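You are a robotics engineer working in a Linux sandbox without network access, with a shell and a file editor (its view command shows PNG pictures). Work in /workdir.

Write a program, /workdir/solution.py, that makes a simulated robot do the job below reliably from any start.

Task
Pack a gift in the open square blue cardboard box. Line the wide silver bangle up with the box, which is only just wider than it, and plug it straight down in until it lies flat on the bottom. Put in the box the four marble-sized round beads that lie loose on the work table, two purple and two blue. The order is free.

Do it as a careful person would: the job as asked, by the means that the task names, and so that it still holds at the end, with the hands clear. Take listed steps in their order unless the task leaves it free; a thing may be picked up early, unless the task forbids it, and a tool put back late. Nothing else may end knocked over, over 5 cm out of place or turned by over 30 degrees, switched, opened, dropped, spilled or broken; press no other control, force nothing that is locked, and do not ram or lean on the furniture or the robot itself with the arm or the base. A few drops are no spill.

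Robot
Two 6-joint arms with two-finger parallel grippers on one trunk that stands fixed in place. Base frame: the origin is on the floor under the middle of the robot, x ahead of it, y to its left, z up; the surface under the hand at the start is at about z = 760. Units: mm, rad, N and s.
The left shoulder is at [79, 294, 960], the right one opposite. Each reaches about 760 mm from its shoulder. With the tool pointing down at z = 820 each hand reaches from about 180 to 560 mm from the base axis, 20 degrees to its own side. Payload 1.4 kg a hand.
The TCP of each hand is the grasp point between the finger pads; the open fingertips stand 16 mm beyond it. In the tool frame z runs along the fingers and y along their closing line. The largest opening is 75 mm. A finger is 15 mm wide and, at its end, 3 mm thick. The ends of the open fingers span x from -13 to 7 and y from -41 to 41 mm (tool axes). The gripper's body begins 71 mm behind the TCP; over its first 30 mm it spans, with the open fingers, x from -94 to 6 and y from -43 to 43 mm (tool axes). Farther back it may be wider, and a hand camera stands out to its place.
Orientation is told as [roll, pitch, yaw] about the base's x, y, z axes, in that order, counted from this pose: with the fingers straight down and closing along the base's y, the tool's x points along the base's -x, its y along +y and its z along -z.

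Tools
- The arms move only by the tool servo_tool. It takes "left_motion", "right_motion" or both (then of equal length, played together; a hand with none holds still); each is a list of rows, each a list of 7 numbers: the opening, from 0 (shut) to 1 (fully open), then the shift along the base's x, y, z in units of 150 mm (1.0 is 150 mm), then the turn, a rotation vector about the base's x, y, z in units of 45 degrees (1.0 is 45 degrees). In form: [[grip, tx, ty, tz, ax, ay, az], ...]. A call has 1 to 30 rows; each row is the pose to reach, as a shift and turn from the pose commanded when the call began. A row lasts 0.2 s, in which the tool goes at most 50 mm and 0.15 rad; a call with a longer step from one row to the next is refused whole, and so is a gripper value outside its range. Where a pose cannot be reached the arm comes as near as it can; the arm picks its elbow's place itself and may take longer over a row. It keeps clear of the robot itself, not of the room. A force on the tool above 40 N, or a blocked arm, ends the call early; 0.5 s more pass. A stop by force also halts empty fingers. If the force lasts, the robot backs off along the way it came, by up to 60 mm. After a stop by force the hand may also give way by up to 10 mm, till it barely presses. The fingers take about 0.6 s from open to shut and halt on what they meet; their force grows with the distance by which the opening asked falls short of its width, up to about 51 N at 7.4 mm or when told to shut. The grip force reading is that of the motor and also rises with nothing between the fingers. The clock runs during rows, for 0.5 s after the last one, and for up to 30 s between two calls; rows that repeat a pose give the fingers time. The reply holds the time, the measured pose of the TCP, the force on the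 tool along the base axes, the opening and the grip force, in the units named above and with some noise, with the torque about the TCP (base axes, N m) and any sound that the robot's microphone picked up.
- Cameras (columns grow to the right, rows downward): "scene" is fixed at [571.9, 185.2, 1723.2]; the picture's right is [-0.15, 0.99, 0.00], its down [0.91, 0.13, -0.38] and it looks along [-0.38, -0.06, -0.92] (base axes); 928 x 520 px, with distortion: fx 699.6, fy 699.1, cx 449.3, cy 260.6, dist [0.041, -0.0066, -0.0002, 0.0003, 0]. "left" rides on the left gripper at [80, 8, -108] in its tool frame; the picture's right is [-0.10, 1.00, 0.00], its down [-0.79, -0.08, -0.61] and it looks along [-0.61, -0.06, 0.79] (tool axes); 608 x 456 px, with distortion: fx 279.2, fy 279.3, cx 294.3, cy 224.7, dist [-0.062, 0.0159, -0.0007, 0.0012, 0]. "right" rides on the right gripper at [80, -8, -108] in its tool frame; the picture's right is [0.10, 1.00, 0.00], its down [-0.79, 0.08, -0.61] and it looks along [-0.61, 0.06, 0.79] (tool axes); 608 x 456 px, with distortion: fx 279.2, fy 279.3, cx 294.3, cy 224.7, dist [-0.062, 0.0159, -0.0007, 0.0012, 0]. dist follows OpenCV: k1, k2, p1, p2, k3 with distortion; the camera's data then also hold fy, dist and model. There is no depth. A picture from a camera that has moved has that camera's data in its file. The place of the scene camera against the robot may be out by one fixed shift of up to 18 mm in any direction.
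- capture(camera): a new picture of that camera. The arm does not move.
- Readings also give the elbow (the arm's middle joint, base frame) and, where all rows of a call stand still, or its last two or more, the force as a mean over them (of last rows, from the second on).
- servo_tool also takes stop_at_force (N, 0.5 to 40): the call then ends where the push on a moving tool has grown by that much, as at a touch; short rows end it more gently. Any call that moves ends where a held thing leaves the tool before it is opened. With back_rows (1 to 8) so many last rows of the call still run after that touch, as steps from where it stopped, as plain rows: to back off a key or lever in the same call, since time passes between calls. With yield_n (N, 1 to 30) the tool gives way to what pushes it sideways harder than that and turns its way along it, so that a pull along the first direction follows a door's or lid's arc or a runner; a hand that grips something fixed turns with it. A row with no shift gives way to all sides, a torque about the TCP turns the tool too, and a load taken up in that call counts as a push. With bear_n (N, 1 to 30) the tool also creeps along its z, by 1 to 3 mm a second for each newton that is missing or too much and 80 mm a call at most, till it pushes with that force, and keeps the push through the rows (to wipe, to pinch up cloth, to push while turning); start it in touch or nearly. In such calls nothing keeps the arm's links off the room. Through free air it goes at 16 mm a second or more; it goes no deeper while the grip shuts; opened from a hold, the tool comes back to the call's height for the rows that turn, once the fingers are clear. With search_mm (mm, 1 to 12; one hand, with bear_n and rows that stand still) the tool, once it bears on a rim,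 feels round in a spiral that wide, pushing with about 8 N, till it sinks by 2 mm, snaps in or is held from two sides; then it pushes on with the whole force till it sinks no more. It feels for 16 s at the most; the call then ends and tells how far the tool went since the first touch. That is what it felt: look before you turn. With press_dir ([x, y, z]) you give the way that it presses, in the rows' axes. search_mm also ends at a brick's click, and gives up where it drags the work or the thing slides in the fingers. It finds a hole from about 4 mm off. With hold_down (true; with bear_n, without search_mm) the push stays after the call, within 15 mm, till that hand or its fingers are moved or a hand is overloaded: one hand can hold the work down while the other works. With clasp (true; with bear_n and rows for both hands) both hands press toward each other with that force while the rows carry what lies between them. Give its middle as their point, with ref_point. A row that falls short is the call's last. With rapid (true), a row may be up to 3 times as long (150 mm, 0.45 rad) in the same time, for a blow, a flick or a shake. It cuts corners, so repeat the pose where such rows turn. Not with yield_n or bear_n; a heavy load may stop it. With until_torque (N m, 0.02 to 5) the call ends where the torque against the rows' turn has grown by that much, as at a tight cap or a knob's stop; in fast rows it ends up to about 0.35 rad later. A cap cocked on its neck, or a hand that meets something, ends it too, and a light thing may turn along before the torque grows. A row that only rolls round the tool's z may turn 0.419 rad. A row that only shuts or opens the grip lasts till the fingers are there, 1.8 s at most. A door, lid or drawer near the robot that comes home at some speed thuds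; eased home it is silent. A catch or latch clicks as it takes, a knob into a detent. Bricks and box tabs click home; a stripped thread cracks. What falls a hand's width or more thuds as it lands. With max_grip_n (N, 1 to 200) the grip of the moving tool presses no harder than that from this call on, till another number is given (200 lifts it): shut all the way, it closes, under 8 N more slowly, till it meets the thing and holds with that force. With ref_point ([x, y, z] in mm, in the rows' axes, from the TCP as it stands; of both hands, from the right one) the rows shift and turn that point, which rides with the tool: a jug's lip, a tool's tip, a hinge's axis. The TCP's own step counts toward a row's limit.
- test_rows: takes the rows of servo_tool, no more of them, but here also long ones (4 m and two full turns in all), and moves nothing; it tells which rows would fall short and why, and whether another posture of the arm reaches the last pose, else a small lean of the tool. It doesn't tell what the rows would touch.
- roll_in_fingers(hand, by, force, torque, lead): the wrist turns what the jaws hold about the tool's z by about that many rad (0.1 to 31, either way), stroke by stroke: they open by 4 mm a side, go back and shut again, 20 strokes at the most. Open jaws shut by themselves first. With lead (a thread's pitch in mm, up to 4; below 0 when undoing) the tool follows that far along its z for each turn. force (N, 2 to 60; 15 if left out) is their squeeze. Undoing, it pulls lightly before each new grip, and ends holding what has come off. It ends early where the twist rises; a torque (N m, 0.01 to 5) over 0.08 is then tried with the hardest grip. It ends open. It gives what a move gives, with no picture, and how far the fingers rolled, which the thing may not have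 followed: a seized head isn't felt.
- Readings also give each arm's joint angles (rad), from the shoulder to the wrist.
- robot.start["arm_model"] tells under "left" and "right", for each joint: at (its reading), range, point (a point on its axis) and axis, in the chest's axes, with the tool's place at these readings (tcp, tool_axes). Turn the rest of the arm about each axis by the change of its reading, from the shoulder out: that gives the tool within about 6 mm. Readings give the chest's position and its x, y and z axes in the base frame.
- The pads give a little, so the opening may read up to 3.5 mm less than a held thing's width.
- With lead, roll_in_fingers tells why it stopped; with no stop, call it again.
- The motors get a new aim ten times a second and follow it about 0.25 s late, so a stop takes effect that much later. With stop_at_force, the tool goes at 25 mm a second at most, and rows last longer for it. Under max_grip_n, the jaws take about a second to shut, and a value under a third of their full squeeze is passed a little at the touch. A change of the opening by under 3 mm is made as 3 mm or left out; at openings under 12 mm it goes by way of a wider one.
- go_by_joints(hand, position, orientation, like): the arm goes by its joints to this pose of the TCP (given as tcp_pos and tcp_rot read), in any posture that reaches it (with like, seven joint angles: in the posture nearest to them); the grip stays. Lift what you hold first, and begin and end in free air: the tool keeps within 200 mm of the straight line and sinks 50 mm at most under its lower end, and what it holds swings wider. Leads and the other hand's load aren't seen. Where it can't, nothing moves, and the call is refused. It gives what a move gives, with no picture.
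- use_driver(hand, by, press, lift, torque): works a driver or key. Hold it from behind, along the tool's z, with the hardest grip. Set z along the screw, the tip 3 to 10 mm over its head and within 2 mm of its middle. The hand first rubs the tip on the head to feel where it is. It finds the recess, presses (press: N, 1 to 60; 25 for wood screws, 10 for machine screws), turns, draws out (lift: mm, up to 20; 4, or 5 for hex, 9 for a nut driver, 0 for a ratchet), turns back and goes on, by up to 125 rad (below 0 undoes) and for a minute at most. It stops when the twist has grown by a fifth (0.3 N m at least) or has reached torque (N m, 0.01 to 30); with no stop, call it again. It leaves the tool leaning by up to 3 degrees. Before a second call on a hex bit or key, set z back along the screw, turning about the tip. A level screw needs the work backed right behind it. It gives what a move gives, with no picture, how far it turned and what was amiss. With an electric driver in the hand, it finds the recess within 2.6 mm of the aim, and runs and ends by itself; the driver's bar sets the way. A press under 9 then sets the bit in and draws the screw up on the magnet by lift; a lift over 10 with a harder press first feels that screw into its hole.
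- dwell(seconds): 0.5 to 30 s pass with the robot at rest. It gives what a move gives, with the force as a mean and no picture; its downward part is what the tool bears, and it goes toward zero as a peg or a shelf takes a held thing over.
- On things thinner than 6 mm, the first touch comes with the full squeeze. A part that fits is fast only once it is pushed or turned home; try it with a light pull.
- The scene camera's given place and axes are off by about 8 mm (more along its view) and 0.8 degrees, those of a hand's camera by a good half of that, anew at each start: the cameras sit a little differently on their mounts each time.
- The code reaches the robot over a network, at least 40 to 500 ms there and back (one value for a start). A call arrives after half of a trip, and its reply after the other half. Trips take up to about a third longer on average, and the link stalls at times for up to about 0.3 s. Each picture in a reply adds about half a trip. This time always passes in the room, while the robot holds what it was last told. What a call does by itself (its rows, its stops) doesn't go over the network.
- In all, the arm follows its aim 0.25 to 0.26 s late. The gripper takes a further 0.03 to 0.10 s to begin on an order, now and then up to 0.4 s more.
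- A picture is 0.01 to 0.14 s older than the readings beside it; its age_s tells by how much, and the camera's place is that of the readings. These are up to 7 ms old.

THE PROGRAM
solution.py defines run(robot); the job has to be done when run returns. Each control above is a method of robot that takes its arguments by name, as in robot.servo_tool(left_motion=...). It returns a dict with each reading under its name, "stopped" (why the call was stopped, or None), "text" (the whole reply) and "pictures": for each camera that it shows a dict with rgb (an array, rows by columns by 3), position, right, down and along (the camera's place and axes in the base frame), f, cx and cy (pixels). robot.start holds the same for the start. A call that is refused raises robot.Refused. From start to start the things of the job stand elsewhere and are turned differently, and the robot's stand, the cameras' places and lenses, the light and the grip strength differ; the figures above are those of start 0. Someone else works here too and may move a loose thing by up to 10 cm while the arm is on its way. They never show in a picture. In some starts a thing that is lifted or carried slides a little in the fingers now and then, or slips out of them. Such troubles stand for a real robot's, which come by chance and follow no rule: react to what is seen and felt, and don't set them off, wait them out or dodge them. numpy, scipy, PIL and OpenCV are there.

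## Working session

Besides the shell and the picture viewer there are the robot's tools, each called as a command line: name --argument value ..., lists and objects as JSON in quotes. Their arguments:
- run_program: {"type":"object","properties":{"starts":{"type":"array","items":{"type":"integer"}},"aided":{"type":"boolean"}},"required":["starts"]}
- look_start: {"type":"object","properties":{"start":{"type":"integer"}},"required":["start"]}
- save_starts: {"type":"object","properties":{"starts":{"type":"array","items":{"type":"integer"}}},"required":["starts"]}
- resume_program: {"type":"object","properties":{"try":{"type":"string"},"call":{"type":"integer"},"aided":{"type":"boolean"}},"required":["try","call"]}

Start 0 reads:
t: 0.0
left_tcp_pos: [333.8, 210.8, 977.4]
left_tcp_rot: [0.007, -0.003, -0.002]
left_force: [0.4, 0.0, 0.0]
left_ft_torque: [0.03, 0.02, 0.0]
left_width: 75.0
left_grasp_force: 0.0
left_joint angles: [0.278, 0.22, 0.0, 1.59, 1.332, 1.578, 0.276]
left_elbow: [135.1, 279.0, 1217.9]
right_tcp_pos: [267.0, -52.4, 976.8]
right_tcp_rot: [-0.014, 0.004, 0.003]
right_force: [-0.3, -0.8, -0.9]
right_ft_torque: [0.0, -0.01, 0.0]
right_width: 75.0
right_grasp_force: 0.1
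right_joint angles: [0.784, 0.323, 0.0, 1.463, 1.368, 1.578, 0.778]
right_elbow: [132.9, -226.9, 1210.0]
chest position: [0.2, -0.1, 960.1]
chest axes: [[1.0, -0.0002, 0.0], [0.0002, 1.0, 0.0], [0.0, 0.0, 1.0]]
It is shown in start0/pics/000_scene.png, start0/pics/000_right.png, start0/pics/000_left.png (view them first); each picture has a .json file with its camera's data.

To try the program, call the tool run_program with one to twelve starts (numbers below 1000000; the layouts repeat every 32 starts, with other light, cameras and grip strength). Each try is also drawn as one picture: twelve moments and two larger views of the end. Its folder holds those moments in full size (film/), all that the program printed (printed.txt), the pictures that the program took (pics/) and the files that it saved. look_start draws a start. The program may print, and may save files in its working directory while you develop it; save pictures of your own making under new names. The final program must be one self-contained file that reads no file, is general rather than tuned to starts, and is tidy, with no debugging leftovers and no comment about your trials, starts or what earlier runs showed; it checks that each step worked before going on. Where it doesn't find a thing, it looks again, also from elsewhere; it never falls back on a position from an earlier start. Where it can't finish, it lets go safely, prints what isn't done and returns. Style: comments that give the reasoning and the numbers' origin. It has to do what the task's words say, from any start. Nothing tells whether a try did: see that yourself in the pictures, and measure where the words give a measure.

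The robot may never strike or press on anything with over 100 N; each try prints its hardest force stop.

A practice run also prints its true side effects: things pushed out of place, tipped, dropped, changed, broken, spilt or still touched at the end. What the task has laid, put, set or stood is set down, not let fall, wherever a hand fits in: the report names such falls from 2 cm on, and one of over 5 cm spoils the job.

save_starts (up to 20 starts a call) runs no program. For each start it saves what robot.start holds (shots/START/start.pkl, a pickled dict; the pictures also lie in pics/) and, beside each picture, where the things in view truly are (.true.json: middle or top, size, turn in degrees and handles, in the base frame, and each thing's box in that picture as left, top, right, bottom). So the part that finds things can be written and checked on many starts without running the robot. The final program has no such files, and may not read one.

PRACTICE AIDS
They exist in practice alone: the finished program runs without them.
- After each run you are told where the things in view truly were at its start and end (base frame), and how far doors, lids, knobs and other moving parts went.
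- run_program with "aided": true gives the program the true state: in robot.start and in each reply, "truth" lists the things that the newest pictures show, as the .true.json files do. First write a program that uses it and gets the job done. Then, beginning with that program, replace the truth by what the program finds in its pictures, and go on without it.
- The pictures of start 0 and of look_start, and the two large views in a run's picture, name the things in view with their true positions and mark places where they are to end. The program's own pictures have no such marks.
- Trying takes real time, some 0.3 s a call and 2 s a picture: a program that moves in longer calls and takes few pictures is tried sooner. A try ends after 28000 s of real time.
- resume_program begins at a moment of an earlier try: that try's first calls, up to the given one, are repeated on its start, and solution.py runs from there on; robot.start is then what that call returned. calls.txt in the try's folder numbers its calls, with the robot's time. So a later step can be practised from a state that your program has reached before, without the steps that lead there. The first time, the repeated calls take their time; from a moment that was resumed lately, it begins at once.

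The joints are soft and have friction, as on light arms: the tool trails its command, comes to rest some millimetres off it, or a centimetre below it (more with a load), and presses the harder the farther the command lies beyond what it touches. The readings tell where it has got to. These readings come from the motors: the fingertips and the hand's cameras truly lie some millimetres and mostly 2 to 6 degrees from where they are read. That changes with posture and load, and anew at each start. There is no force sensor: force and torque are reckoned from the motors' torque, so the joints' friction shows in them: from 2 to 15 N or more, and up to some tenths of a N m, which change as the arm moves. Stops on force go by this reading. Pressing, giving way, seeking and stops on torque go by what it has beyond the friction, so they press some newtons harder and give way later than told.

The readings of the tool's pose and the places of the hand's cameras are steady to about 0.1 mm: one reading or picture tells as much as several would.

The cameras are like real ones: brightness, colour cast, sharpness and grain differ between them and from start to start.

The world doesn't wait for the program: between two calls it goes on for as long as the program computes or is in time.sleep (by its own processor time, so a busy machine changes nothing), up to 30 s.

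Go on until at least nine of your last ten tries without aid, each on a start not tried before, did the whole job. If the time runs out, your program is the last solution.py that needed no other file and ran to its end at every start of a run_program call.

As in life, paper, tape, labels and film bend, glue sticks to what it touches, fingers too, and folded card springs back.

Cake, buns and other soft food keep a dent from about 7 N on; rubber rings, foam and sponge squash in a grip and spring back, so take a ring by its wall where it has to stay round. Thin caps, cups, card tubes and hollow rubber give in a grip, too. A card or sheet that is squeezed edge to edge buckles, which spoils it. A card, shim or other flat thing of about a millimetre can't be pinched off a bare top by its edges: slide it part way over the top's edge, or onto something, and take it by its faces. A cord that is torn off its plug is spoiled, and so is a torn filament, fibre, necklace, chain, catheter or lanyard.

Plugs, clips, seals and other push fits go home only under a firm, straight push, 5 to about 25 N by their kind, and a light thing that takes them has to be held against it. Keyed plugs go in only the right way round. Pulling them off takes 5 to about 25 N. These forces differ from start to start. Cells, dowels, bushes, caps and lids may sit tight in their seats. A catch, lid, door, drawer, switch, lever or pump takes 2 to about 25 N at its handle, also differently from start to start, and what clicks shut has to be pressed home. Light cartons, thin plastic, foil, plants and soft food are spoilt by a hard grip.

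```bash
cd /workdir; ls -laR . | head -50; for f in start0/pics/*.json; do echo $f; cat $f; echo; done; nproc; free -g; python3 -c "import cv2, scipy, numpy, sys; print(cv2.__version__, scipy.__version__, numpy.__version__, sys.version)"
```

```text
.:
total 16
drwxr-xr-x  4 agent agent 4096 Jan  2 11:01 .
drwxr-xr-x 22 root  root  4096 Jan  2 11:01 ..
drwxr-xr-x  2 agent agent 4096 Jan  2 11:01 pics
drwxr-xr-x  3 agent agent 4096 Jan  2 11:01 start0

./pics:
total 8
drwxr-xr-x 2 agent agent 4096 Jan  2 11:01 .
drwxr-xr-x 4 agent agent 4096 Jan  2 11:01 ..

./start0:
total 12
drwxr-xr-x 3 agent agent 4096 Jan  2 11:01 .
drwxr-xr-x 4 agent agent 4096 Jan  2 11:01 ..
drwxr-xr-x 2 agent agent 4096 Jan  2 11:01 pics

./start0/pics:
total 1372
drwxr-xr-x 2 agent agent   4096 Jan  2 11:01 .
drwxr-xr-x 3 agent agent   4096 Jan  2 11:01 ..
-rw-r--r-- 1 agent agent    274 Jan  1  1970 000_left.json
-rw-r--r-- 1 agent agent 401719 Jan  1  1970 000_left.png
-rw-r--r-- 1 agent agent    275 Jan  1  1970 000_right.json
-rw-r--r-- 1 agent agent 391466 Jan  1  1970 000_right.png
-rw-r--r-- 1 agent agent    273 Jan  1  1970 000_scene.json
-rw-r--r-- 1 agent agent 581981 Jan  1  1970 000_scene.png
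start0/pics/000_left.json
{"position": [254.2, 217.9, 1085.5], "right": [0.1009, 0.9949, 0.0055], "down": [0.7845, -0.0829, 0.6146], "along": [0.612, -0.0577, -0.7888], "f": 279.2, "cx": 294.3, "cy": 224.7, "fy": 279.3, "dist": [-0.062, 0.0159, -0.0007, 0.0012, 0], "model": "radial", "age_s": 0.033}
start0/pics/000_right.json
{"position": [187.8, -59.7, 1085.9], "right": [-0.1001, 0.9949, -0.0149], "down": [0.7883, 0.0884, 0.6089], "along": [0.6072, 0.0492, -0.7931], "f": 279.2, "cx": 294.3, "cy": 224.7, "fy": 279.3, "dist": [-0.062, 0.0159, -0.0007, 0.0012, 0], "model": "radial", "age_s": 0.037}
start0/pics/000_scene.json
{"position": [571.9, 185.2, 1723.2], "right": [-0.1458, 0.9893, 0.0], "down": [0.9142, 0.1347, -0.3823], "along": [-0.3782, -0.0557, -0.924], "f": 699.6, "cx": 449.3, "cy": 260.6, "fy": 699.1, "dist": [0.041, -0.0066, -0.0002, 0.0003, 0], "model": "radial", "age_s": 0.074}
2
               total        used        free      shared  buff/cache   available
Mem:               3           0           3           0           0           3
Swap:              0           0           0
4.12.0 1.16.1 2.3.5 3.13.15 (main, Aug  5 2026, 12:25:43) [GCC 15.3.0]
```

View /workdir/start0/pics/000_scene.png

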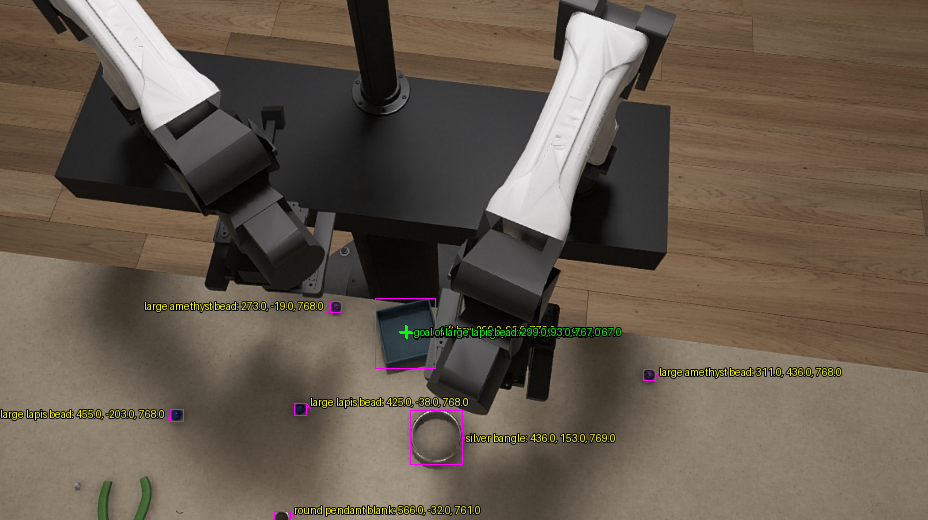

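View /workdir/start0/pics/000_right.png

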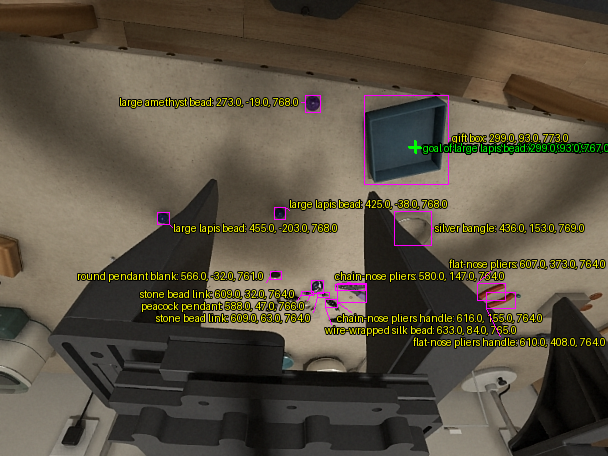

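View /workdir/start0/pics/000_left.png

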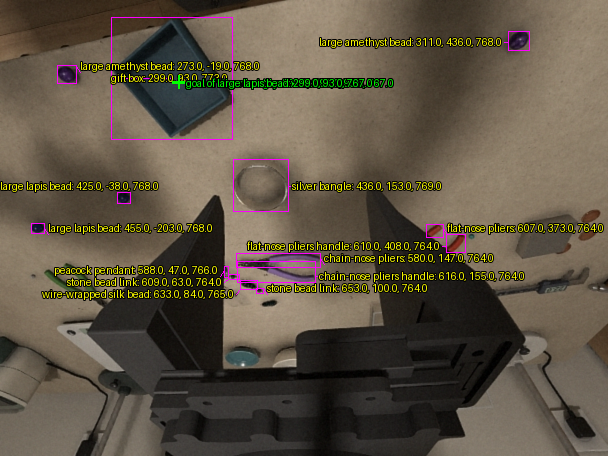

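save_starts --starts '[0,1,2,3,4,5,6,7,8,9,10,11,12,13,14,15]'

```text
shots/0: start.pkl, pics/000_scene.true.json, pics/000_right.true.json, pics/000_left.true.json
shots/1: start.pkl, pics/000_scene.true.json, pics/000_right.true.json, pics/000_left.true.json
shots/2: start.pkl, pics/000_scene.true.json, pics/000_right.true.json, pics/000_left.true.json
shots/3: start.pkl, pics/000_scene.true.json, pics/000_right.true.json, pics/000_left.true.json
shots/4: start.pkl, pics/000_scene.true.json, pics/000_right.true.json, pics/000_left.true.json
shots/5: start.pkl, pics/000_scene.true.json, pics/000_right.true.json, pics/000_left.true.json
shots/6: start.pkl, pics/000_scene.true.json, pics/000_right.true.json, pics/000_left.true.json
shots/7: start.pkl, pics/000_scene.true.json, pics/000_right.true.json, pics/000_left.true.json
shots/8: start.pkl, pics/000_scene.true.json, pics/000_right.true.json, pics/000_left.true.json
shots/9: start.pkl, pics/000_scene.true.json, pics/000_right.true.json, pics/000_left.true.json
shots/10: start.pkl, pics/000_scene.true.json, pics/000_right.true.json, pics/000_left.true.json
shots/11: start.pkl, pics/000_scene.true.json, pics/000_right.true.json, pics/000_left.true.json
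shots/12: start.pkl, pics/000_scene.true.json, pics/000_right.true.json, pics/000_left.true.json
shots/13: start.pkl, pics/000_scene.true.json, pics/000_right.true.json, pics/000_left.true.json
shots/14: start.pkl, pics/000_scene.true.json, pics/000_right.true.json, pics/000_left.true.json
shots/15: start.pkl, pics/000_scene.true.json, pics/000_right.true.json, pics/000_left.true.json
```

```bash
cd /workdir; ls shots/0 shots/0/pics; cat shots/0/pics/000_scene.true.json; echo; cat shots/0/pics/000_left.true.json; echo; python3 -c "
import pickle
s=pickle.load(open('shots/0/start.pkl','rb'))
for k,v in s.items():
    if k=='pictures':
        for c,p in v.items():
            print(c,{a:(b.shape if a=='rgb' else b) for a,b in p.items()})
    else: print(k,repr(v))
"
```

```text
shots/0:
pics
start.pkl

shots/0/pics:
000_left.json
000_left.png
000_left.true.json
000_right.json
000_right.png
000_right.true.json
000_scene.json
000_scene.png
000_scene.true.json
{"time_s": 0.0, "things": [{"name": "silver bangle", "centre": [436.0, 153.0, 769.0], "size": [71.0, 71.0, 18.0], "yaw": 56.0, "tilt": 0, "foot_top_z": [760.0, 778.0], "box": [410, 410, 462, 464]}, {"name": "gift box", "centre": [299.0, 93.0, 773.0], "size": [80.0, 80.0, 26.0], "yaw": -158.0, "tilt": 0, "foot_top_z": [760.0, 786.0], "box": [375, 298, 435, 368]}, {"name": "large amethyst bead", "centre": [273.0, -19.0, 768.0], "size": [16.0, 16.0, 16.0], "yaw": 113.0, "tilt": 0, "foot_top_z": [760.0, 776.0], "box": [330, 301, 341, 312]}, {"name": "large amethyst bead", "centre": [311.0, 436.0, 768.0], "size": [16.0, 16.0, 16.0], "yaw": -63.0, "tilt": 0, "foot_top_z": [760.0, 776.0], "box": [643, 369, 655, 380]}, {"name": "large lapis bead", "centre": [455.0, -203.0, 768.0], "size": [16.0, 16.0, 16.0], "yaw": 22.0, "tilt":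 0, "foot_top_z": [760.0, 776.0], "box": [170, 409, 183, 421]}, {"name": "large lapis bead", "centre": [425.0, -38.0, 768.0], "size": [16.0, 16.0, 16.0], "yaw": -152.0, "tilt": 0, "foot_top_z": [760.0, 776.0], "box": [294, 403, 306, 415]}, {"name": "chain-nose pliers", "centre": [580.0, 147.0, 764.0], "size": [138.0, 22.0, 9.0], "yaw": -90.0, "tilt": 0, "foot_top_z": [760.0, 769.0]}, {"name": "chain-nose pliers handle", "centre": [616.0, 155.0, 764.0], "moves": "turns", "axis": [0.0, 0.0, 1.0], "pivot": [585.0, 109.0, 764.0], "now": -0.0, "shut_open": [17.0, 0.0]}, {"name": "peacock pendant", "centre": [588.0, 47.0, 766.0], "size": [22.0, 38.0, 11.0], "yaw": -90.0, "tilt": 0, "foot_top_z": [760.0, 771.0]}, {"name": "round pendant blank", "centre": [566.0, -32.0, 761.0], "size": [20.0, 20.0, 2.0], "yaw": -90.0, "tilt": 0, "foot_top_z": [760.0, 762.0], "box": [274, 511, 290, 527]}, {"name": "flat-nose pliers", "centre": [607.0, 373.0, 764.0], "size": [138.0, 22.0, 9.0], "yaw": -18.0, "tilt": 0, "foot_top_z": [760.0, 769.0]}, {"name": "stone bead link", "centre": [609.0, 63.0, 764.0], "size": [22.0, 8.0, 8.0], "yaw": 90.0, "tilt": 10, "foot_top_z": [758.0, 770.0]}, {"name": "wire-wrapped silk bead", "centre": [633.0, 84.0, 765.0], "size": [36.0, 11.0, 10.0], "yaw": -128.0, "tilt": 1, "foot_top_z": [759.0, 771.0]}, {"name": "stone bead link", "centre": [609.0, 32.0, 764.0], "size": [22.0, 8.0, 8.0], "yaw": -90.0, "tilt": 1, "foot_top_z": [760.0, 768.0]}, {"name": "stone bead link", "centre": [653.0, 100.0, 764.0], "size": [22.0, 8.0, 8.0], "yaw": 45.0, "tilt": 0, "foot_top_z": [760.0, 768.0]}, {"name": "flat-nose pliers handle", "centre": [610.0, 408.0, 764.0], "moves": "turns", "axis": [0.0, 0.0, 1.0], "pivot": [645.0, 365.0, 764.0], "now": -0.0, "shut_open": [17.0, 0.0]}]}
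{"time_s": 0.0, "things": [{"name": "silver bangle", "centre": [436.0, 153.0, 769.0], "size": [71.0, 71.0, 18.0], "yaw": 56.0, "tilt": 0, "foot_top_z": [760.0, 778.0], "box": [233, 159, 288, 211]}, {"name": "gift box", "centre": [299.0, 93.0, 773.0], "size": [80.0, 80.0, 26.0], "yaw": -158.0, "tilt": 0, "foot_top_z": [760.0, 786.0], "box": [111, 17, 232, 139]}, {"name": "large amethyst bead", "centre": [273.0, -19.0, 768.0], "size": [16.0, 16.0, 16.0], "yaw": 113.0, "tilt": 0, "foot_top_z": [760.0, 776.0], "box": [57, 65, 76, 83]}, {"name": "large amethyst bead", "centre": [311.0, 436.0, 768.0], "size": [16.0, 16.0, 16.0], "yaw": -63.0, "tilt": 0, "foot_top_z": [760.0, 776.0], "box": [508, 31, 529, 50]}, {"name": "large lapis bead", "centre": [455.0, -203.0, 768.0], "size": [16.0, 16.0, 16.0], "yaw": 22.0, "tilt": 0, "foot_top_z": [760.0, 776.0], "box": [31, 223, 44, 233]}, {"name": "large lapis bead", "centre": [425.0, -38.0, 768.0], "size": [16.0, 16.0, 16.0], "yaw": -152.0, "tilt": 0, "foot_top_z": [760.0, 776.0], "box": [117, 192, 130, 203]}, {"name": "chain-nose pliers", "centre": [580.0, 147.0, 764.0], "size": [138.0, 22.0, 9.0], "yaw": -90.0, "tilt": 0, "foot_top_z": [760.0, 769.0], "box": [236, 253, 320, 267]}, {"name": "chain-nose pliers handle", "centre": [616.0, 155.0, 764.0], "moves": "turns", "axis": [0.0, 0.0, 1.0], "pivot": [585.0, 109.0, 764.0], "now": -0.0, "shut_open": [17.0, 0.0], "box": [237, 261, 315, 282]}, {"name": "peacock pendant", "centre": [588.0, 47.0, 766.0], "size": [22.0, 38.0, 11.0], "yaw": -90.0, "tilt": 0, "foot_top_z": [760.0, 771.0], "box": [224, 266, 228, 277]}, {"name": "round pendant blank", "centre": [566.0, -32.0, 761.0], "size": [20.0, 20.0, 2.0], "yaw": -90.0, "tilt": 0, "foot_top_z": [760.0, 762.0]}, {"name": "flat-nose pliers",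 "centre": [607.0, 373.0, 764.0], "size": [138.0, 22.0, 9.0], "yaw": -18.0, "tilt": 0, "foot_top_z": [760.0, 769.0], "box": [426, 224, 443, 237]}, {"name": "stone bead link", "centre": [609.0, 63.0, 764.0], "size": [22.0, 8.0, 8.0], "yaw": 90.0, "tilt": 10, "foot_top_z": [758.0, 770.0], "box": [228, 274, 239, 279]}, {"name": "wire-wrapped silk bead", "centre": [633.0, 84.0, 765.0], "size": [36.0, 11.0, 10.0], "yaw": -128.0, "tilt": 1, "foot_top_z": [759.0, 771.0], "box": [240, 280, 257, 289]}, {"name": "stone bead link", "centre": [609.0, 32.0, 764.0], "size": [22.0, 8.0, 8.0], "yaw": -90.0, "tilt": 1, "foot_top_z": [760.0, 768.0]}, {"name": "stone bead link", "centre": [653.0, 100.0, 764.0], "size": [22.0, 8.0, 8.0], "yaw": 45.0, "tilt": 0, "foot_top_z": [760.0, 768.0], "box": [256, 288, 263, 293]}, {"name": "flat-nose pliers handle", "centre": [610.0, 408.0, 764.0], "moves": "turns", "axis": [0.0, 0.0, 1.0], "pivot": [645.0, 365.0, 764.0], "now": -0.0, "shut_open": [17.0, 0.0], "box": [446, 234, 465, 252]}]}
stopped None
text 't: 0.0\nleft_tcp_pos: [333.8, 210.8, 977.4]\nleft_tcp_rot: [0.007, -0.003, -0.002]\nleft_force: [0.4, 0.0, 0.0]\nleft_ft_torque: [0.03, 0.02, 0.0]\nleft_width: 75.0\nleft_grasp_force: 0.0\nleft_joint angles: [0.278, 0.22, 0.0, 1.59, 1.332, 1.578, 0.276]\nleft_elbow: [135.1, 279.0, 1217.9]\nright_tcp_pos: [267.0, -52.4, 976.8]\nright_tcp_rot: [-0.014, 0.004, 0.003]\nright_force: [-0.3, -0.8, -0.9]\nright_ft_torque: [0.0, -0.01, 0.0]\nright_width: 75.0\nright_grasp_force: 0.1\nright_joint angles: [0.784, 0.323, 0.0, 1.463, 1.368, 1.578, 0.778]\nright_elbow: [132.9, -226.9, 1210.0]\nchest position: [0.2, -0.1, 960.1]\nchest axes: [[1.0, -0.0002, 0.0], [0.0002, 1.0, 0.0], [0.0, 0.0, 1.0]]'
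t 0.0
left_tcp_pos [333.8, 210.8, 977.4]
left_tcp_rot [0.007, -0.003, -0.002]
left_force [0.4, 0.0, 0.0]
left_ft_torque [0.03, 0.02, 0.0]
left_width 75.0
left_grasp_force 0.0
left_joint angles [0.278, 0.22, 0.0, 1.59, 1.332, 1.578, 0.276]
left_elbow [135.1, 279.0, 1217.9]
right_tcp_pos [267.0, -52.4, 976.8]
right_tcp_rot [-0.014, 0.004, 0.003]
right_force [-0.3, -0.8, -0.9]
right_ft_torque [0.0, -0.01, 0.0]
right_width 75.0
right_grasp_force 0.1
right_joint angles [0.784, 0.323, 0.0, 1.463, 1.368, 1.578, 0.778]
right_elbow [132.9, -226.9, 1210.0]
chest position [0.2, -0.1, 960.1]
chest axes [[1.0, -0.0002, 0.0], [0.0002, 1.0, 0.0], [0.0, 0.0, 1.0]]
scene {'position': array([ 571.9,  185.2, 1723.2]), 'right': array([-0.1458,  0.9893,  0.    ]), 'down': array([ 0.9142,  0.1347, -0.3823]), 'along': array([-0.3782, -0.0557, -0.924 ]), 'f': 699.6, 'cx': 449.3, 'cy': 260.6, 'fy': 699.1, 'dist': array([ 0.041 , -0.0066, -0.0002,  0.0003,  0.    ]), 'model': 'radial', 'age_s': 0.074, 'rgb': (520, 928, 3)}
right {'position': array([ 187.8,  -59.7, 1085.9]), 'right': array([-0.1001,  0.9949, -0.0149]), 'down': array([0.7883, 0.0884, 0.6089]), 'along': array([ 0.6072,  0.0492, -0.7931]), 'f': 279.2, 'cx': 294.3, 'cy': 224.7, 'fy': 279.3, 'dist': array([-0.062 ,  0.0159, -0.0007,  0.0012,  0.    ]), 'model': 'radial', 'age_s': 0.037, 'rgb': (456, 608, 3)}
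left {'position': array([ 254.2,  217.9, 1085.5]), 'right': array([0.1009, 0.9949, 0.0055]), 'down': array([ 0.7845, -0.0829,  0.6146]), 'along': array([ 0.612 , -0.0577, -0.7888]), 'f': 279.2, 'cx': 294.3, 'cy': 224.7, 'fy': 279.3, 'dist': array([-0.062 ,  0.0159, -0.0007,  0.0012,  0.    ]), 'model': 'radial', 'age_s': 0.033, 'rgb': (456, 608, 3)}
arm_model {'left': {'at': [0.27786, 0.22061, 0.0, 1.58965, 1.33081, 1.57848, 0.27559], 'range': [[-2.58309, 3.01942], [-1.53589, 2.05949], [0.0, 0.0], [0.03491, 3.05433], [-1.53589, 1.53589], [0.03491, 3.10669], [-2.05949, 2.05949]], 'point': [[60.0, 300.0, -40.9], [79.2, 294.5, 0.0], [79.2, 294.5, 0.0], [134.8, 278.7, 257.6], [377.3, 209.5, 257.8], [415.4, 198.7, 183.8], [377.5, 209.7, 148.5]], 'axis': [[0.0, 0.0, -1.0], [0.2742, 0.9617, 0.0], [0.0, 0.0, 0.0], [0.2742, 0.9617, 0.0], [0.2742, 0.9617, 0.0], [0.9617, -0.2742, 0.0006], [-0.0027, -0.0072, 1.0]], 'slides': [False, False, False, False, False, False, False], 'tcp': [333.8, 210.8, 17.4], 'tool_axes': [[-1.0, 0.0022, -0.0027], [0.0022, 1.0, 0.0072], [0.0027, 0.0072, -1.0]]}, 'right': {'at': [0.78278, 0.32201, 0.0, 1.46293, 1.36851, 1.57795, 0.77911], 'range': [[-2.58309, 3.01942], [-1.53589, 2.05949], [0.0, 0.0], [0.03491, 3.05433], [-1.53589, 1.53589], [0.03491, 3.10669], [-2.05949, 2.05949]], 'point': [[60.0, -300.0, -40.9], [74.2, -285.9, 0.0], [74.2, -285.9, 0.0], [133.4, -226.9, 250.4], [312.2, -49.1, 257.0], [339.6, -21.9, 182.5], [311.4, -50.2, 147.7]], 'axis': [[0.0, 0.0, 1.0], [-0.7053, 0.7089, 0.0], [0.0, 0.0, 0.0], [-0.7053, 0.7089, 0.0], [-0.7053, 0.7089, 0.0], [-0.7089, -0.7053, 0.0118], [-0.0033, -0.0134, -0.9999]], 'slides': [False, False, False, False, False, False, False], 'tcp': [267.0, -52.1, 16.9], 'tool_axes': [[-1.0, -0.0038, 0.0034], [-0.0038, 0.9999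, -0.0134], [-0.0033, -0.0134, -0.9999]]}}
```

```bash
cd /workdir; mkdir -p dev; cat > dev/summ.py <<'E'
import json,pickle,sys,glob,os
import numpy as np, cv2
ids=[int(a) for a in sys.argv[1:]]
for i in ids:
    s=pickle.load(open(f'shots/{i}/start.pkl','rb'))
    th={}
    for c in ['scene','left','right']:
        for t in json.load(open(f'shots/{i}/pics/000_{c}.true.json'))['things']:
            k=(t['name'],tuple(t['centre']))
            th.setdefault(k,[t,''])
            if 'box' in t: th[k][1]+=c[0]
    print('==',i,'L',s['left_tcp_pos'],s['left_tcp_rot'],'R',s['right_tcp_pos'],s['right_tcp_rot'],'chest',s['chest position'],'cam',s['pictures']['scene']['position'], s['pictures']['scene']['rgb'].shape,s['pictures']['left']['rgb'].shape, s['pictures']['left']['f'])
    for (n,c),(t,v) in th.items():
        if any(w in n for w in ['bangle','gift','large']):
            print('   ',n,c,t['size'],t['yaw'],v)
    print('    others:',[(n,tuple(int(x) for x in c[:2])) for (n,c) in th if not any(w in n for w in ['bangle','gift','large','handle'])])
E
python3 dev/summ.py $(seq 0 15)
python3 - <<'E'
import pickle,cv2,numpy as np
for g in range(4):
    ims=[]
    for i in range(g*4,g*4+4):
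        s=pickle.load(open(f'/workdir/shots/{i}/start.pkl','rb'))
        im=s['pictures']['scene']['rgb'][:,:,::-1].copy()
        im=cv2.resize(im,(928,520))
        cv2.putText(im,str(i),(10,30),0,1,(0,255,255),2)
        ims.append(im)
    cv2.imwrite(f'/workdir/dev/m{g}.png',np.vstack([np.hstack(ims[:2]),np.hstack(ims[2:])]))
E
```

```text
== 0 L [333.8, 210.8, 977.4] [0.007, -0.003, -0.002] R [267.0, -52.4, 976.8] [-0.014, 0.004, 0.003] chest [0.2, -0.1, 960.1] cam [ 571.9  185.2 1723.2] (520, 928, 3) (456, 608, 3) 279.2
    silver bangle (436.0, 153.0, 769.0) [71.0, 71.0, 18.0] 56.0 slr
    gift box (299.0, 93.0, 773.0) [80.0, 80.0, 26.0] -158.0 slr
    large amethyst bead (273.0, -19.0, 768.0) [16.0, 16.0, 16.0] 113.0 slr
    large amethyst bead (311.0, 436.0, 768.0) [16.0, 16.0, 16.0] -63.0 sl
    large lapis bead (455.0, -203.0, 768.0) [16.0, 16.0, 16.0] 22.0 slr
    large lapis bead (425.0, -38.0, 768.0) [16.0, 16.0, 16.0] -152.0 slr
    others: [('chain-nose pliers', (580, 147)), ('peacock pendant', (588, 47)), ('round pendant blank', (566, -32)), ('flat-nose pliers', (607, 373)), ('stone bead link', (609, 63)), ('wire-wrapped silk bead', (633, 84)), ('stone bead link', (609, 32)), ('stone bead link', (653, 100))]
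== 1 L [290.7, 160.4, 997.2] [0.004, 0.016, 0.0] R [306.8, -127.7, 977.1] [0.007, 0.002, 0.003] chest [-0.1, -0.1, 960.0] cam [ 711.   348.3 1555.2] (520, 928, 3) (456, 608, 3) 279.2
    silver bangle (380.0, 260.0, 769.0) [71.0, 71.0, 18.0] 3.0 slr
    gift box (414.0, 48.0, 773.0) [80.0, 80.0, 26.0] -94.0 slr
    large amethyst bead (313.0, -301.0, 768.0) [16.0, 16.0, 16.0] 20.0 slr
    large amethyst bead (266.0, 387.0, 768.0) [16.0, 16.0, 16.0] 56.0 sl
    large lapis bead (296.0, -238.0, 768.0) [16.0, 16.0, 16.0] -101.0 slr
    large lapis bead (287.0, -132.0, 768.0) [16.0, 16.0, 16.0] -18.0 slr
    others: [('round pendant blank', (566, -82)), ('peacock pendant', (588, -3)), ('chain-nose pliers', (580, 97)), ('stone bead link', (609, -18)), ('wire-wrapped silk bead', (626, -44)), ('stone bead link', (609, 13)), ('stone bead link', (639, -68)), ('round-nose pliers', (613, -292)), ('howlite bead', (560, -355))]
== 2 L [295.7, 155.3, 1022.8] [-0.012, -0.003, 0.0] R [298.2, -146.5, 977.0] [0.007, 0.002, 0.002] chest [0.0, 0.1, 960.1] cam [ 907.   351.6 1452. ] (520, 928, 3) (456, 608, 3) 279.2
    silver bangle (484.0, 127.0, 769.0) [71.0, 71.0, 18.0] -60.0 slr
    gift box (496.0, 6.0, 773.0) [80.0, 80.0, 26.0] 68.0 slr
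    large amethyst bead (495.0, -247.0, 768.0) [16.0, 16.0, 16.0] -170.0 sl
    large amethyst bead (401.0, 363.0, 768.0) [16.0, 16.0, 16.0] 63.0 sl
    large lapis bead (361.0, -200.0, 768.0) [16.0, 16.0, 16.0] 163.0 slr
    large lapis bead (478.0, -115.0, 768.0) [16.0, 16.0, 16.0] -39.0 slr
    others: [('round pendant blank', (616, -132)), ('peacock pendant', (638, -53)), ('stone bead link', (659, -68)), ('chain-nose pliers', (630, 47)), ('stone bead link', (659, -37)), ('wire-wrapped silk bead', (676, -94)), ('flat-nose pliers', (657, 273))]
== 3 L [290.1, 417.4, 998.6] [0.01, 0.006, 0.004] R [285.5, -171.1, 1007.4] [0.007, 0.003, 0.0] chest [-0.0, -0.0, 960.1] cam [ 317.3  147.6 1756.2] (520, 928, 3) (456, 608, 3) 279.2
    silver bangle (518.0, 104.0, 769.0) [71.0, 71.0, 18.0] 138.0 slr
    gift box (435.0, -146.0, 773.0) [80.0, 80.0, 26.0] -68.0 slr
    large amethyst bead (323.0, -186.0, 768.0) [16.0, 16.0, 16.0] -155.0 sr
    large amethyst bead (318.0, 111.0, 768.0) [16.0, 16.0, 16.0] -5.0 slr
    large lapis bead (440.0, -237.0, 768.0) [16.0, 16.0, 16.0] 9.0 sr
    large lapis bead (332.0, -87.0, 768.0) [16.0, 16.0, 16.0] 64.0 sr
    others: [('round pendant blank', (616, -132)), ('copper disc', (615, 535)), ('steel bench block', (640, 470)), ('peacock pendant', (638, -53)), ('flat-nose pliers', (657, 273))]
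== 4 L [299.5, 145.0, 977.6] [-0.009, -0.002, -0.002] R [262.8, -75.5, 977.6] [0.0, -0.007, 0.002] chest [-0.1, 0.0, 960.1] cam [ 570.7  116.  1720. ] (520, 928, 3) (456, 608, 3) 279.2
    silver bangle (415.0, 219.0, 769.0) [71.0, 71.0, 18.0] -154.0 slr
    gift box (400.0, 99.0, 773.0) [80.0, 80.0, 26.0] -13.0 slr
    large amethyst bead (444.0, -73.0, 768.0) [16.0, 16.0, 16.0] 154.0 slr
    large amethyst bead (374.0, 376.0, 768.0) [16.0, 16.0, 16.0] 71.0 slr
    large lapis bead (326.0, -343.0, 768.0) [16.0, 16.0, 16.0] -115.0 sr
    large lapis bead (351.0, -215.0, 768.0) [16.0, 16.0, 16.0] 129.0 slr
    others: [('chain-nose pliers', (630, 147)), ('peacock pendant', (638, 47)), ('round pendant blank', (616, -32)), ('stone bead link', (659, 63)), ('stone bead link', (659, 32)), ('wire-wrapped silk bead', (683, 84))]
== 5 L [287.5, 424.9, 976.2] [0.012, 0.0, 0.005] R [337.9, -202.8, 977.5] [0.007, 0.0, 0.0] chest [0.0, -0.1, 960.3] cam [  88.3   79.4 1751.7] (520, 928, 3) (456, 608, 3) 279.2
    silver bangle (390.0, 85.0, 769.0) [71.0, 71.0, 18.0] -42.0 slr
    gift box (354.0, -109.0, 773.0) [80.0, 80.0, 26.0] 83.0 sr
    large amethyst bead (343.0, -247.0, 768.0) [16.0, 16.0, 16.0] -40.0 sr
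    large amethyst bead (446.0, 268.0, 768.0) [16.0, 16.0, 16.0] 79.0 slr
    large lapis bead (406.0, -257.0, 768.0) [16.0, 16.0, 16.0] -53.0 sr
    large lapis bead (422.0, -113.0, 768.0) [16.0, 16.0, 16.0] 19.0 sr
    others: [('round pendant blank', (616, -132)), ('peacock pendant', (638, -53)), ('round-nose pliers', (663, -342)), ('copper disc', (615, 535)), ('turquoise bead', (625, 355)), ('stone bead link', (659, -68)), ('steel bench block', (640, 470)), ('wire-wrapped silk bead', (676, -94)), ('stone bead link', (689, -118))]
== 6 L [259.6, 469.1, 1007.5] [0.012, 0.004, 0.003] R [255.5, -92.2, 997.4] [0.007, 0.003, 0.003] chest [-0.0, -0.1, 960.1] cam [ 691.3  211.3 1744.5] (520, 928, 3) (456, 608, 3) 279.2
    silver bangle (572.0, 180.0, 769.0) [71.0, 71.0, 18.0] 54.0 sr
    gift box (489.0, 11.0, 773.0) [80.0, 80.0, 26.0] -121.0 slr
    large amethyst bead (529.0, -111.0, 768.0) [16.0, 16.0, 16.0] -75.0 slr
    large amethyst bead (464.0, 362.0, 768.0) [16.0, 16.0, 16.0] -29.0 slr
    large lapis bead (562.0, -248.0, 768.0) [16.0, 16.0, 16.0] -147.0 s
    large lapis bead (399.0, -128.0, 768.0) [16.0, 16.0, 16.0] 121.0 sr
    others: []
== 7 L [263.5, 458.5, 1010.6] [0.014, 0.004, 0.004] R [311.3, -118.2, 977.8] [0.007, -0.002, 0.002] chest [0.0, 0.1, 959.9] cam [ -16.8  150.5 1678.1] (520, 928, 3) (456, 608, 3) 279.2
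    silver bangle (425.0, 197.0, 769.0) [71.0, 71.0, 18.0] -160.0 slr
    gift box (360.0, -37.0, 773.0) [80.0, 80.0, 26.0] -1.0 slr
    large amethyst bead (357.0, -112.0, 768.0) [16.0, 16.0, 16.0] -134.0 sr
    large amethyst bead (455.0, 306.0, 768.0) [16.0, 16.0, 16.0] -79.0 sr
    large lapis bead (328.0, -175.0, 768.0) [16.0, 16.0, 16.0] -144.0 sr
    large lapis bead (364.0, -180.0, 768.0) [16.0, 16.0, 16.0] 100.0 sr
    others: [('round pendant blank', (566, -82)), ('peacock pendant', (588, -3)), ('stone bead link', (609, -18)), ('wire-wrapped silk bead', (626, -44)), ('stone bead link', (609, 13)), ('stone bead link', (639, -68)), ('round-nose pliers', (613, -292)), ('howlite bead', (560, -355)), ('turquoise bead', (575, 405))]
== 8 L [293.8, 157.6, 977.3] [-0.003, 0.003, 0.0] R [246.0, -114.1, 1024.8] [0.0, 0.011, 0.005] chest [0.1, -0.1, 960.0] cam [ 750.4  434.3 1402.5] (520, 928, 3) (456, 608, 3) 279.2
    silver bangle (294.0, 197.0, 769.0) [71.0, 71.0, 18.0] -124.0 slr
    gift box (453.0, 53.0, 773.0) [80.0, 80.0, 26.0] 113.0 slr
    large amethyst bead (305.0, -223.0, 768.0) [16.0, 16.0, 16.0] 53.0 slr
    large amethyst bead (284.0, 292.0, 768.0) [16.0, 16.0, 16.0] -114.0 slr
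    large lapis bead (456.0, -183.0, 768.0) [16.0, 16.0, 16.0] -1.0 slr
    large lapis bead (285.0, -118.0, 768.0) [16.0, 16.0, 16.0] -112.0 slr
    others: [('chain-nose pliers', (580, 147)), ('peacock pendant', (588, 47)), ('stone bead link', (609, 63)), ('round pendant blank', (566, -32)), ('stone bead link', (609, 32)), ('wire-wrapped silk bead', (633, 84)), ('wire-wrapped silk bead', (626, 6)), ('flat-nose pliers', (607, 373))]
== 9 L [273.7, 450.2, 976.4] [0.012, 0.004, 0.005] R [304.0, -139.0, 977.1] [-0.004, -0.005, 0.005] chest [0.1, -0.1, 960.0] cam [ 987.5 -144.5 1551.1] (520, 928, 3) (456, 608, 3) 279.2
    silver bangle (544.0, 134.0, 769.0) [71.0, 71.0, 18.0] 156.0 slr
    gift box (512.0, -90.0, 773.0) [80.0, 80.0, 26.0] 17.0 slr
    large amethyst bead (360.0, -222.0, 768.0) [16.0, 16.0, 16.0] 139.0 sr
    large amethyst bead (414.0, 418.0, 768.0) [16.0, 16.0, 16.0] -131.0 sl
    large lapis bead (500.0, -366.0, 768.0) [16.0, 16.0, 16.0] 116.0 sr
    large lapis bead (371.0, -1.0, 768.0) [16.0, 16.0, 16.0] -74.0 slr
    others: [('round pendant blank', (616, -82)), ('turquoise bead', (625, 405)), ('peacock pendant', (638, -3)), ('copper disc', (615, 585)), ('steel bench block', (640, 520)), ('stone bead link', (659, -18)), ('round-nose pliers', (663, -292)), ('wire-wrapped silk bead', (676, -44)), ('flat-nose pliers', (657, 323))]
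== 10 L [297.7, 151.8, 1023.1] [-0.003, -0.005, -0.002] R [313.2, -115.1, 977.8] [-0.002, -0.004, 0.003] chest [0.1, 0.0, 960.1] cam [ 596.5  174.  1665.5] (520, 928, 3) (456, 608, 3) 279.2
    silver bangle (485.0, 145.0, 769.0) [71.0, 71.0, 18.0] -47.0 slr
    gift box (500.0, 28.0, 773.0) [80.0, 80.0, 26.0] 152.0 slr
    large amethyst bead (433.0, -110.0, 768.0) [16.0, 16.0, 16.0] -116.0 slr
    large amethyst bead (492.0, 352.0, 768.0) [16.0, 16.0, 16.0] -118.0 slr
    large lapis bead (350.0, -167.0, 768.0) [16.0, 16.0, 16.0] -164.0 slr
    large lapis bead (315.0, -61.0, 768.0) [16.0, 16.0, 16.0] 92.0 slr
    others: [('round pendant blank', (616, -82)), ('peacock pendant', (638, -3)), ('chain-nose pliers', (630, 97)), ('stone bead link', (659, 13)), ('wire-wrapped silk bead', (676, -44)), ('howlite bead', (610, -355)), ('round-nose pliers', (663, -292))]
== 11 L [272.5, 450.8, 976.1] [0.01, 0.007, 0.003] R [335.0, -205.7, 977.1] [0.005, 0.005, 0.0] chest [-0.1, 0.3, 960.1] cam [ 126.2   44.2 1757.2] (520, 928, 3) (456, 608, 3) 279.2
    silver bangle (455.0, 249.0, 769.0) [71.0, 71.0, 18.0] 160.0 slr
    gift box (333.0, -83.0, 773.0) [80.0, 80.0, 26.0] 129.0 sr
    large amethyst bead (291.0, -167.0, 768.0) [16.0, 16.0, 16.0] -47.0 sr
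    large amethyst bead (261.0, 299.0, 768.0) [16.0, 16.0, 16.0] -91.0 sl
    large lapis bead (347.0, -251.0, 768.0) [16.0, 16.0, 16.0] -138.0 sr
    large lapis bead (440.0, -124.0, 768.0) [16.0, 16.0, 16.0] 76.0 sr
    others: [('round-nose pliers', (613, -242)), ('round pendant blank', (566, -32)), ('flat-nose pliers', (607, 373)), ('steel bench block', (590, 570)), ('copper disc', (565, 635)), ('stone bead link', (639, -18)), ('peacock pendant', (588, 47)), ('wire-wrapped silk bead', (626, 6))]
== 12 L [270.1, 44.4, 978.2] [0.0, -0.007, -0.004] R [330.0, -216.6, 977.2] [-0.003, -0.003, 0.0] chest [-0.0, 0.1, 959.7] cam [ 906.4  -57.5 1567.5] (520, 928, 3) (456, 608, 3) 279.2
    silver bangle (317.0, 110.0, 769.0) [71.0, 71.0, 18.0] 102.0 slr
    gift box (351.0, -75.0, 773.0) [80.0, 80.0, 26.0] -127.0 slr
    large amethyst bead (365.0, -308.0, 768.0) [16.0, 16.0, 16.0] -19.0 slr
    large amethyst bead (334.0, 379.0, 768.0) [16.0, 16.0, 16.0] -110.0 sl
    large lapis bead (441.0, -377.0, 768.0) [16.0, 16.0, 16.0] 156.0 slr
    large lapis bead (341.0, -158.0, 768.0) [16.0, 16.0, 16.0] 65.0 slr
    others: [('round pendant blank', (566, -82)), ('round-nose pliers', (613, -292)), ('chain-nose pliers', (580, 97)), ('peacock pendant', (588, -2)), ('stone bead link', (609, 13)), ('wire-wrapped silk bead', (626, -43)), ('wire-wrapped silk bead', (663, -79)), ('wire-wrapped silk bead', (633, 34))]
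== 13 L [249.2, 474.4, 1029.6] [0.012, 0.0, 0.005] R [265.4, -73.2, 1012.3] [0.012, -0.018, 0.003] chest [0.1, -0.0, 960.0] cam [ 531.    94.1 1768.9] (520, 928, 3) (456, 608, 3) 279.2
    silver bangle (450.0, 244.0, 769.0) [71.0, 71.0, 18.0] 151.0 slr
    gift box (465.0, 106.0, 773.0) [80.0, 80.0, 26.0] -39.0 slr
    large amethyst bead (374.0, -281.0, 768.0) [16.0, 16.0, 16.0] -136.0 sr
    large amethyst bead (460.0, 329.0, 768.0) [16.0, 16.0, 16.0] 127.0 sr
    large lapis bead (348.0, -203.0, 768.0) [16.0, 16.0, 16.0] -134.0 sr
    large lapis bead (473.0, -84.0, 768.0) [16.0, 16.0, 16.0] -108.0 slr
    others: [('round pendant blank', (616, -32))]
== 14 L [258.7, 471.1, 1000.6] [0.012, 0.0, 0.007] R [312.1, -118.2, 977.3] [-0.005, -0.003, 0.003] chest [0.0, 0.0, 960.0] cam [ 652.1  287.3 1737. ] (520, 928, 3) (456, 608, 3) 279.2
    silver bangle (501.0, 225.0, 769.0) [71.0, 71.0, 18.0] 94.0 slr
    gift box (472.0, 121.0, 773.0) [80.0, 80.0, 26.0] -11.0 slr
    large amethyst bead (444.0, -247.0, 768.0) [16.0, 16.0, 16.0] -77.0 sr
    large amethyst bead (499.0, 291.0, 768.0) [16.0, 16.0, 16.0] -176.0 sr
    large lapis bead (398.0, -339.0, 768.0) [16.0, 16.0, 16.0] 27.0 sr
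    large lapis bead (463.0, -69.0, 768.0) [16.0, 16.0, 16.0] -82.0 slr
    others: [('round pendant blank', (616, -32)), ('howlite bead', (610, -305)), ('peacock pendant', (638, 47)), ('round-nose pliers', (663, -242)), ('stone bead link', (659, 32)), ('wire-wrapped silk bead', (676, 6)), ('stone bead link', (689, -18)), ('stone bead link', (659, 63))]
== 15 L [307.1, 134.3, 977.8] [0.0, -0.011, -0.003] R [296.1, -155.1, 1001.2] [-0.005, -0.005, 0.002] chest [-0.0, -0.0, 959.8] cam [ 642.9  -17.7 1671.6] (520, 928, 3) (456, 608, 3) 279.2
    silver bangle (408.0, 97.0, 769.0) [71.0, 71.0, 18.0] 87.0 slr
    gift box (532.0, 51.0, 773.0) [80.0, 80.0, 26.0] -129.0 slr
    large amethyst bead (437.0, -213.0, 768.0) [16.0, 16.0, 16.0] -2.0 slr
    large amethyst bead (446.0, 235.0, 768.0) [16.0, 16.0, 16.0] 82.0 sr
    large lapis bead (376.0, -332.0, 768.0) [16.0, 16.0, 16.0] -77.0 sr
    large lapis bead (478.0, -110.0, 768.0) [16.0, 16.0, 16.0] 12.0 slr
    others: [('chain-nose pliers', (630, 97)), ('round pendant blank', (616, -82)), ('peacock pendant', (638, -3)), ('stone bead link', (659, 13)), ('flat-nose pliers', (657, 323)), ('stone bead link', (659, -18)), ('howlite bead', (610, -355)), ('wire-wrapped silk bead', (683, 34))]
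```

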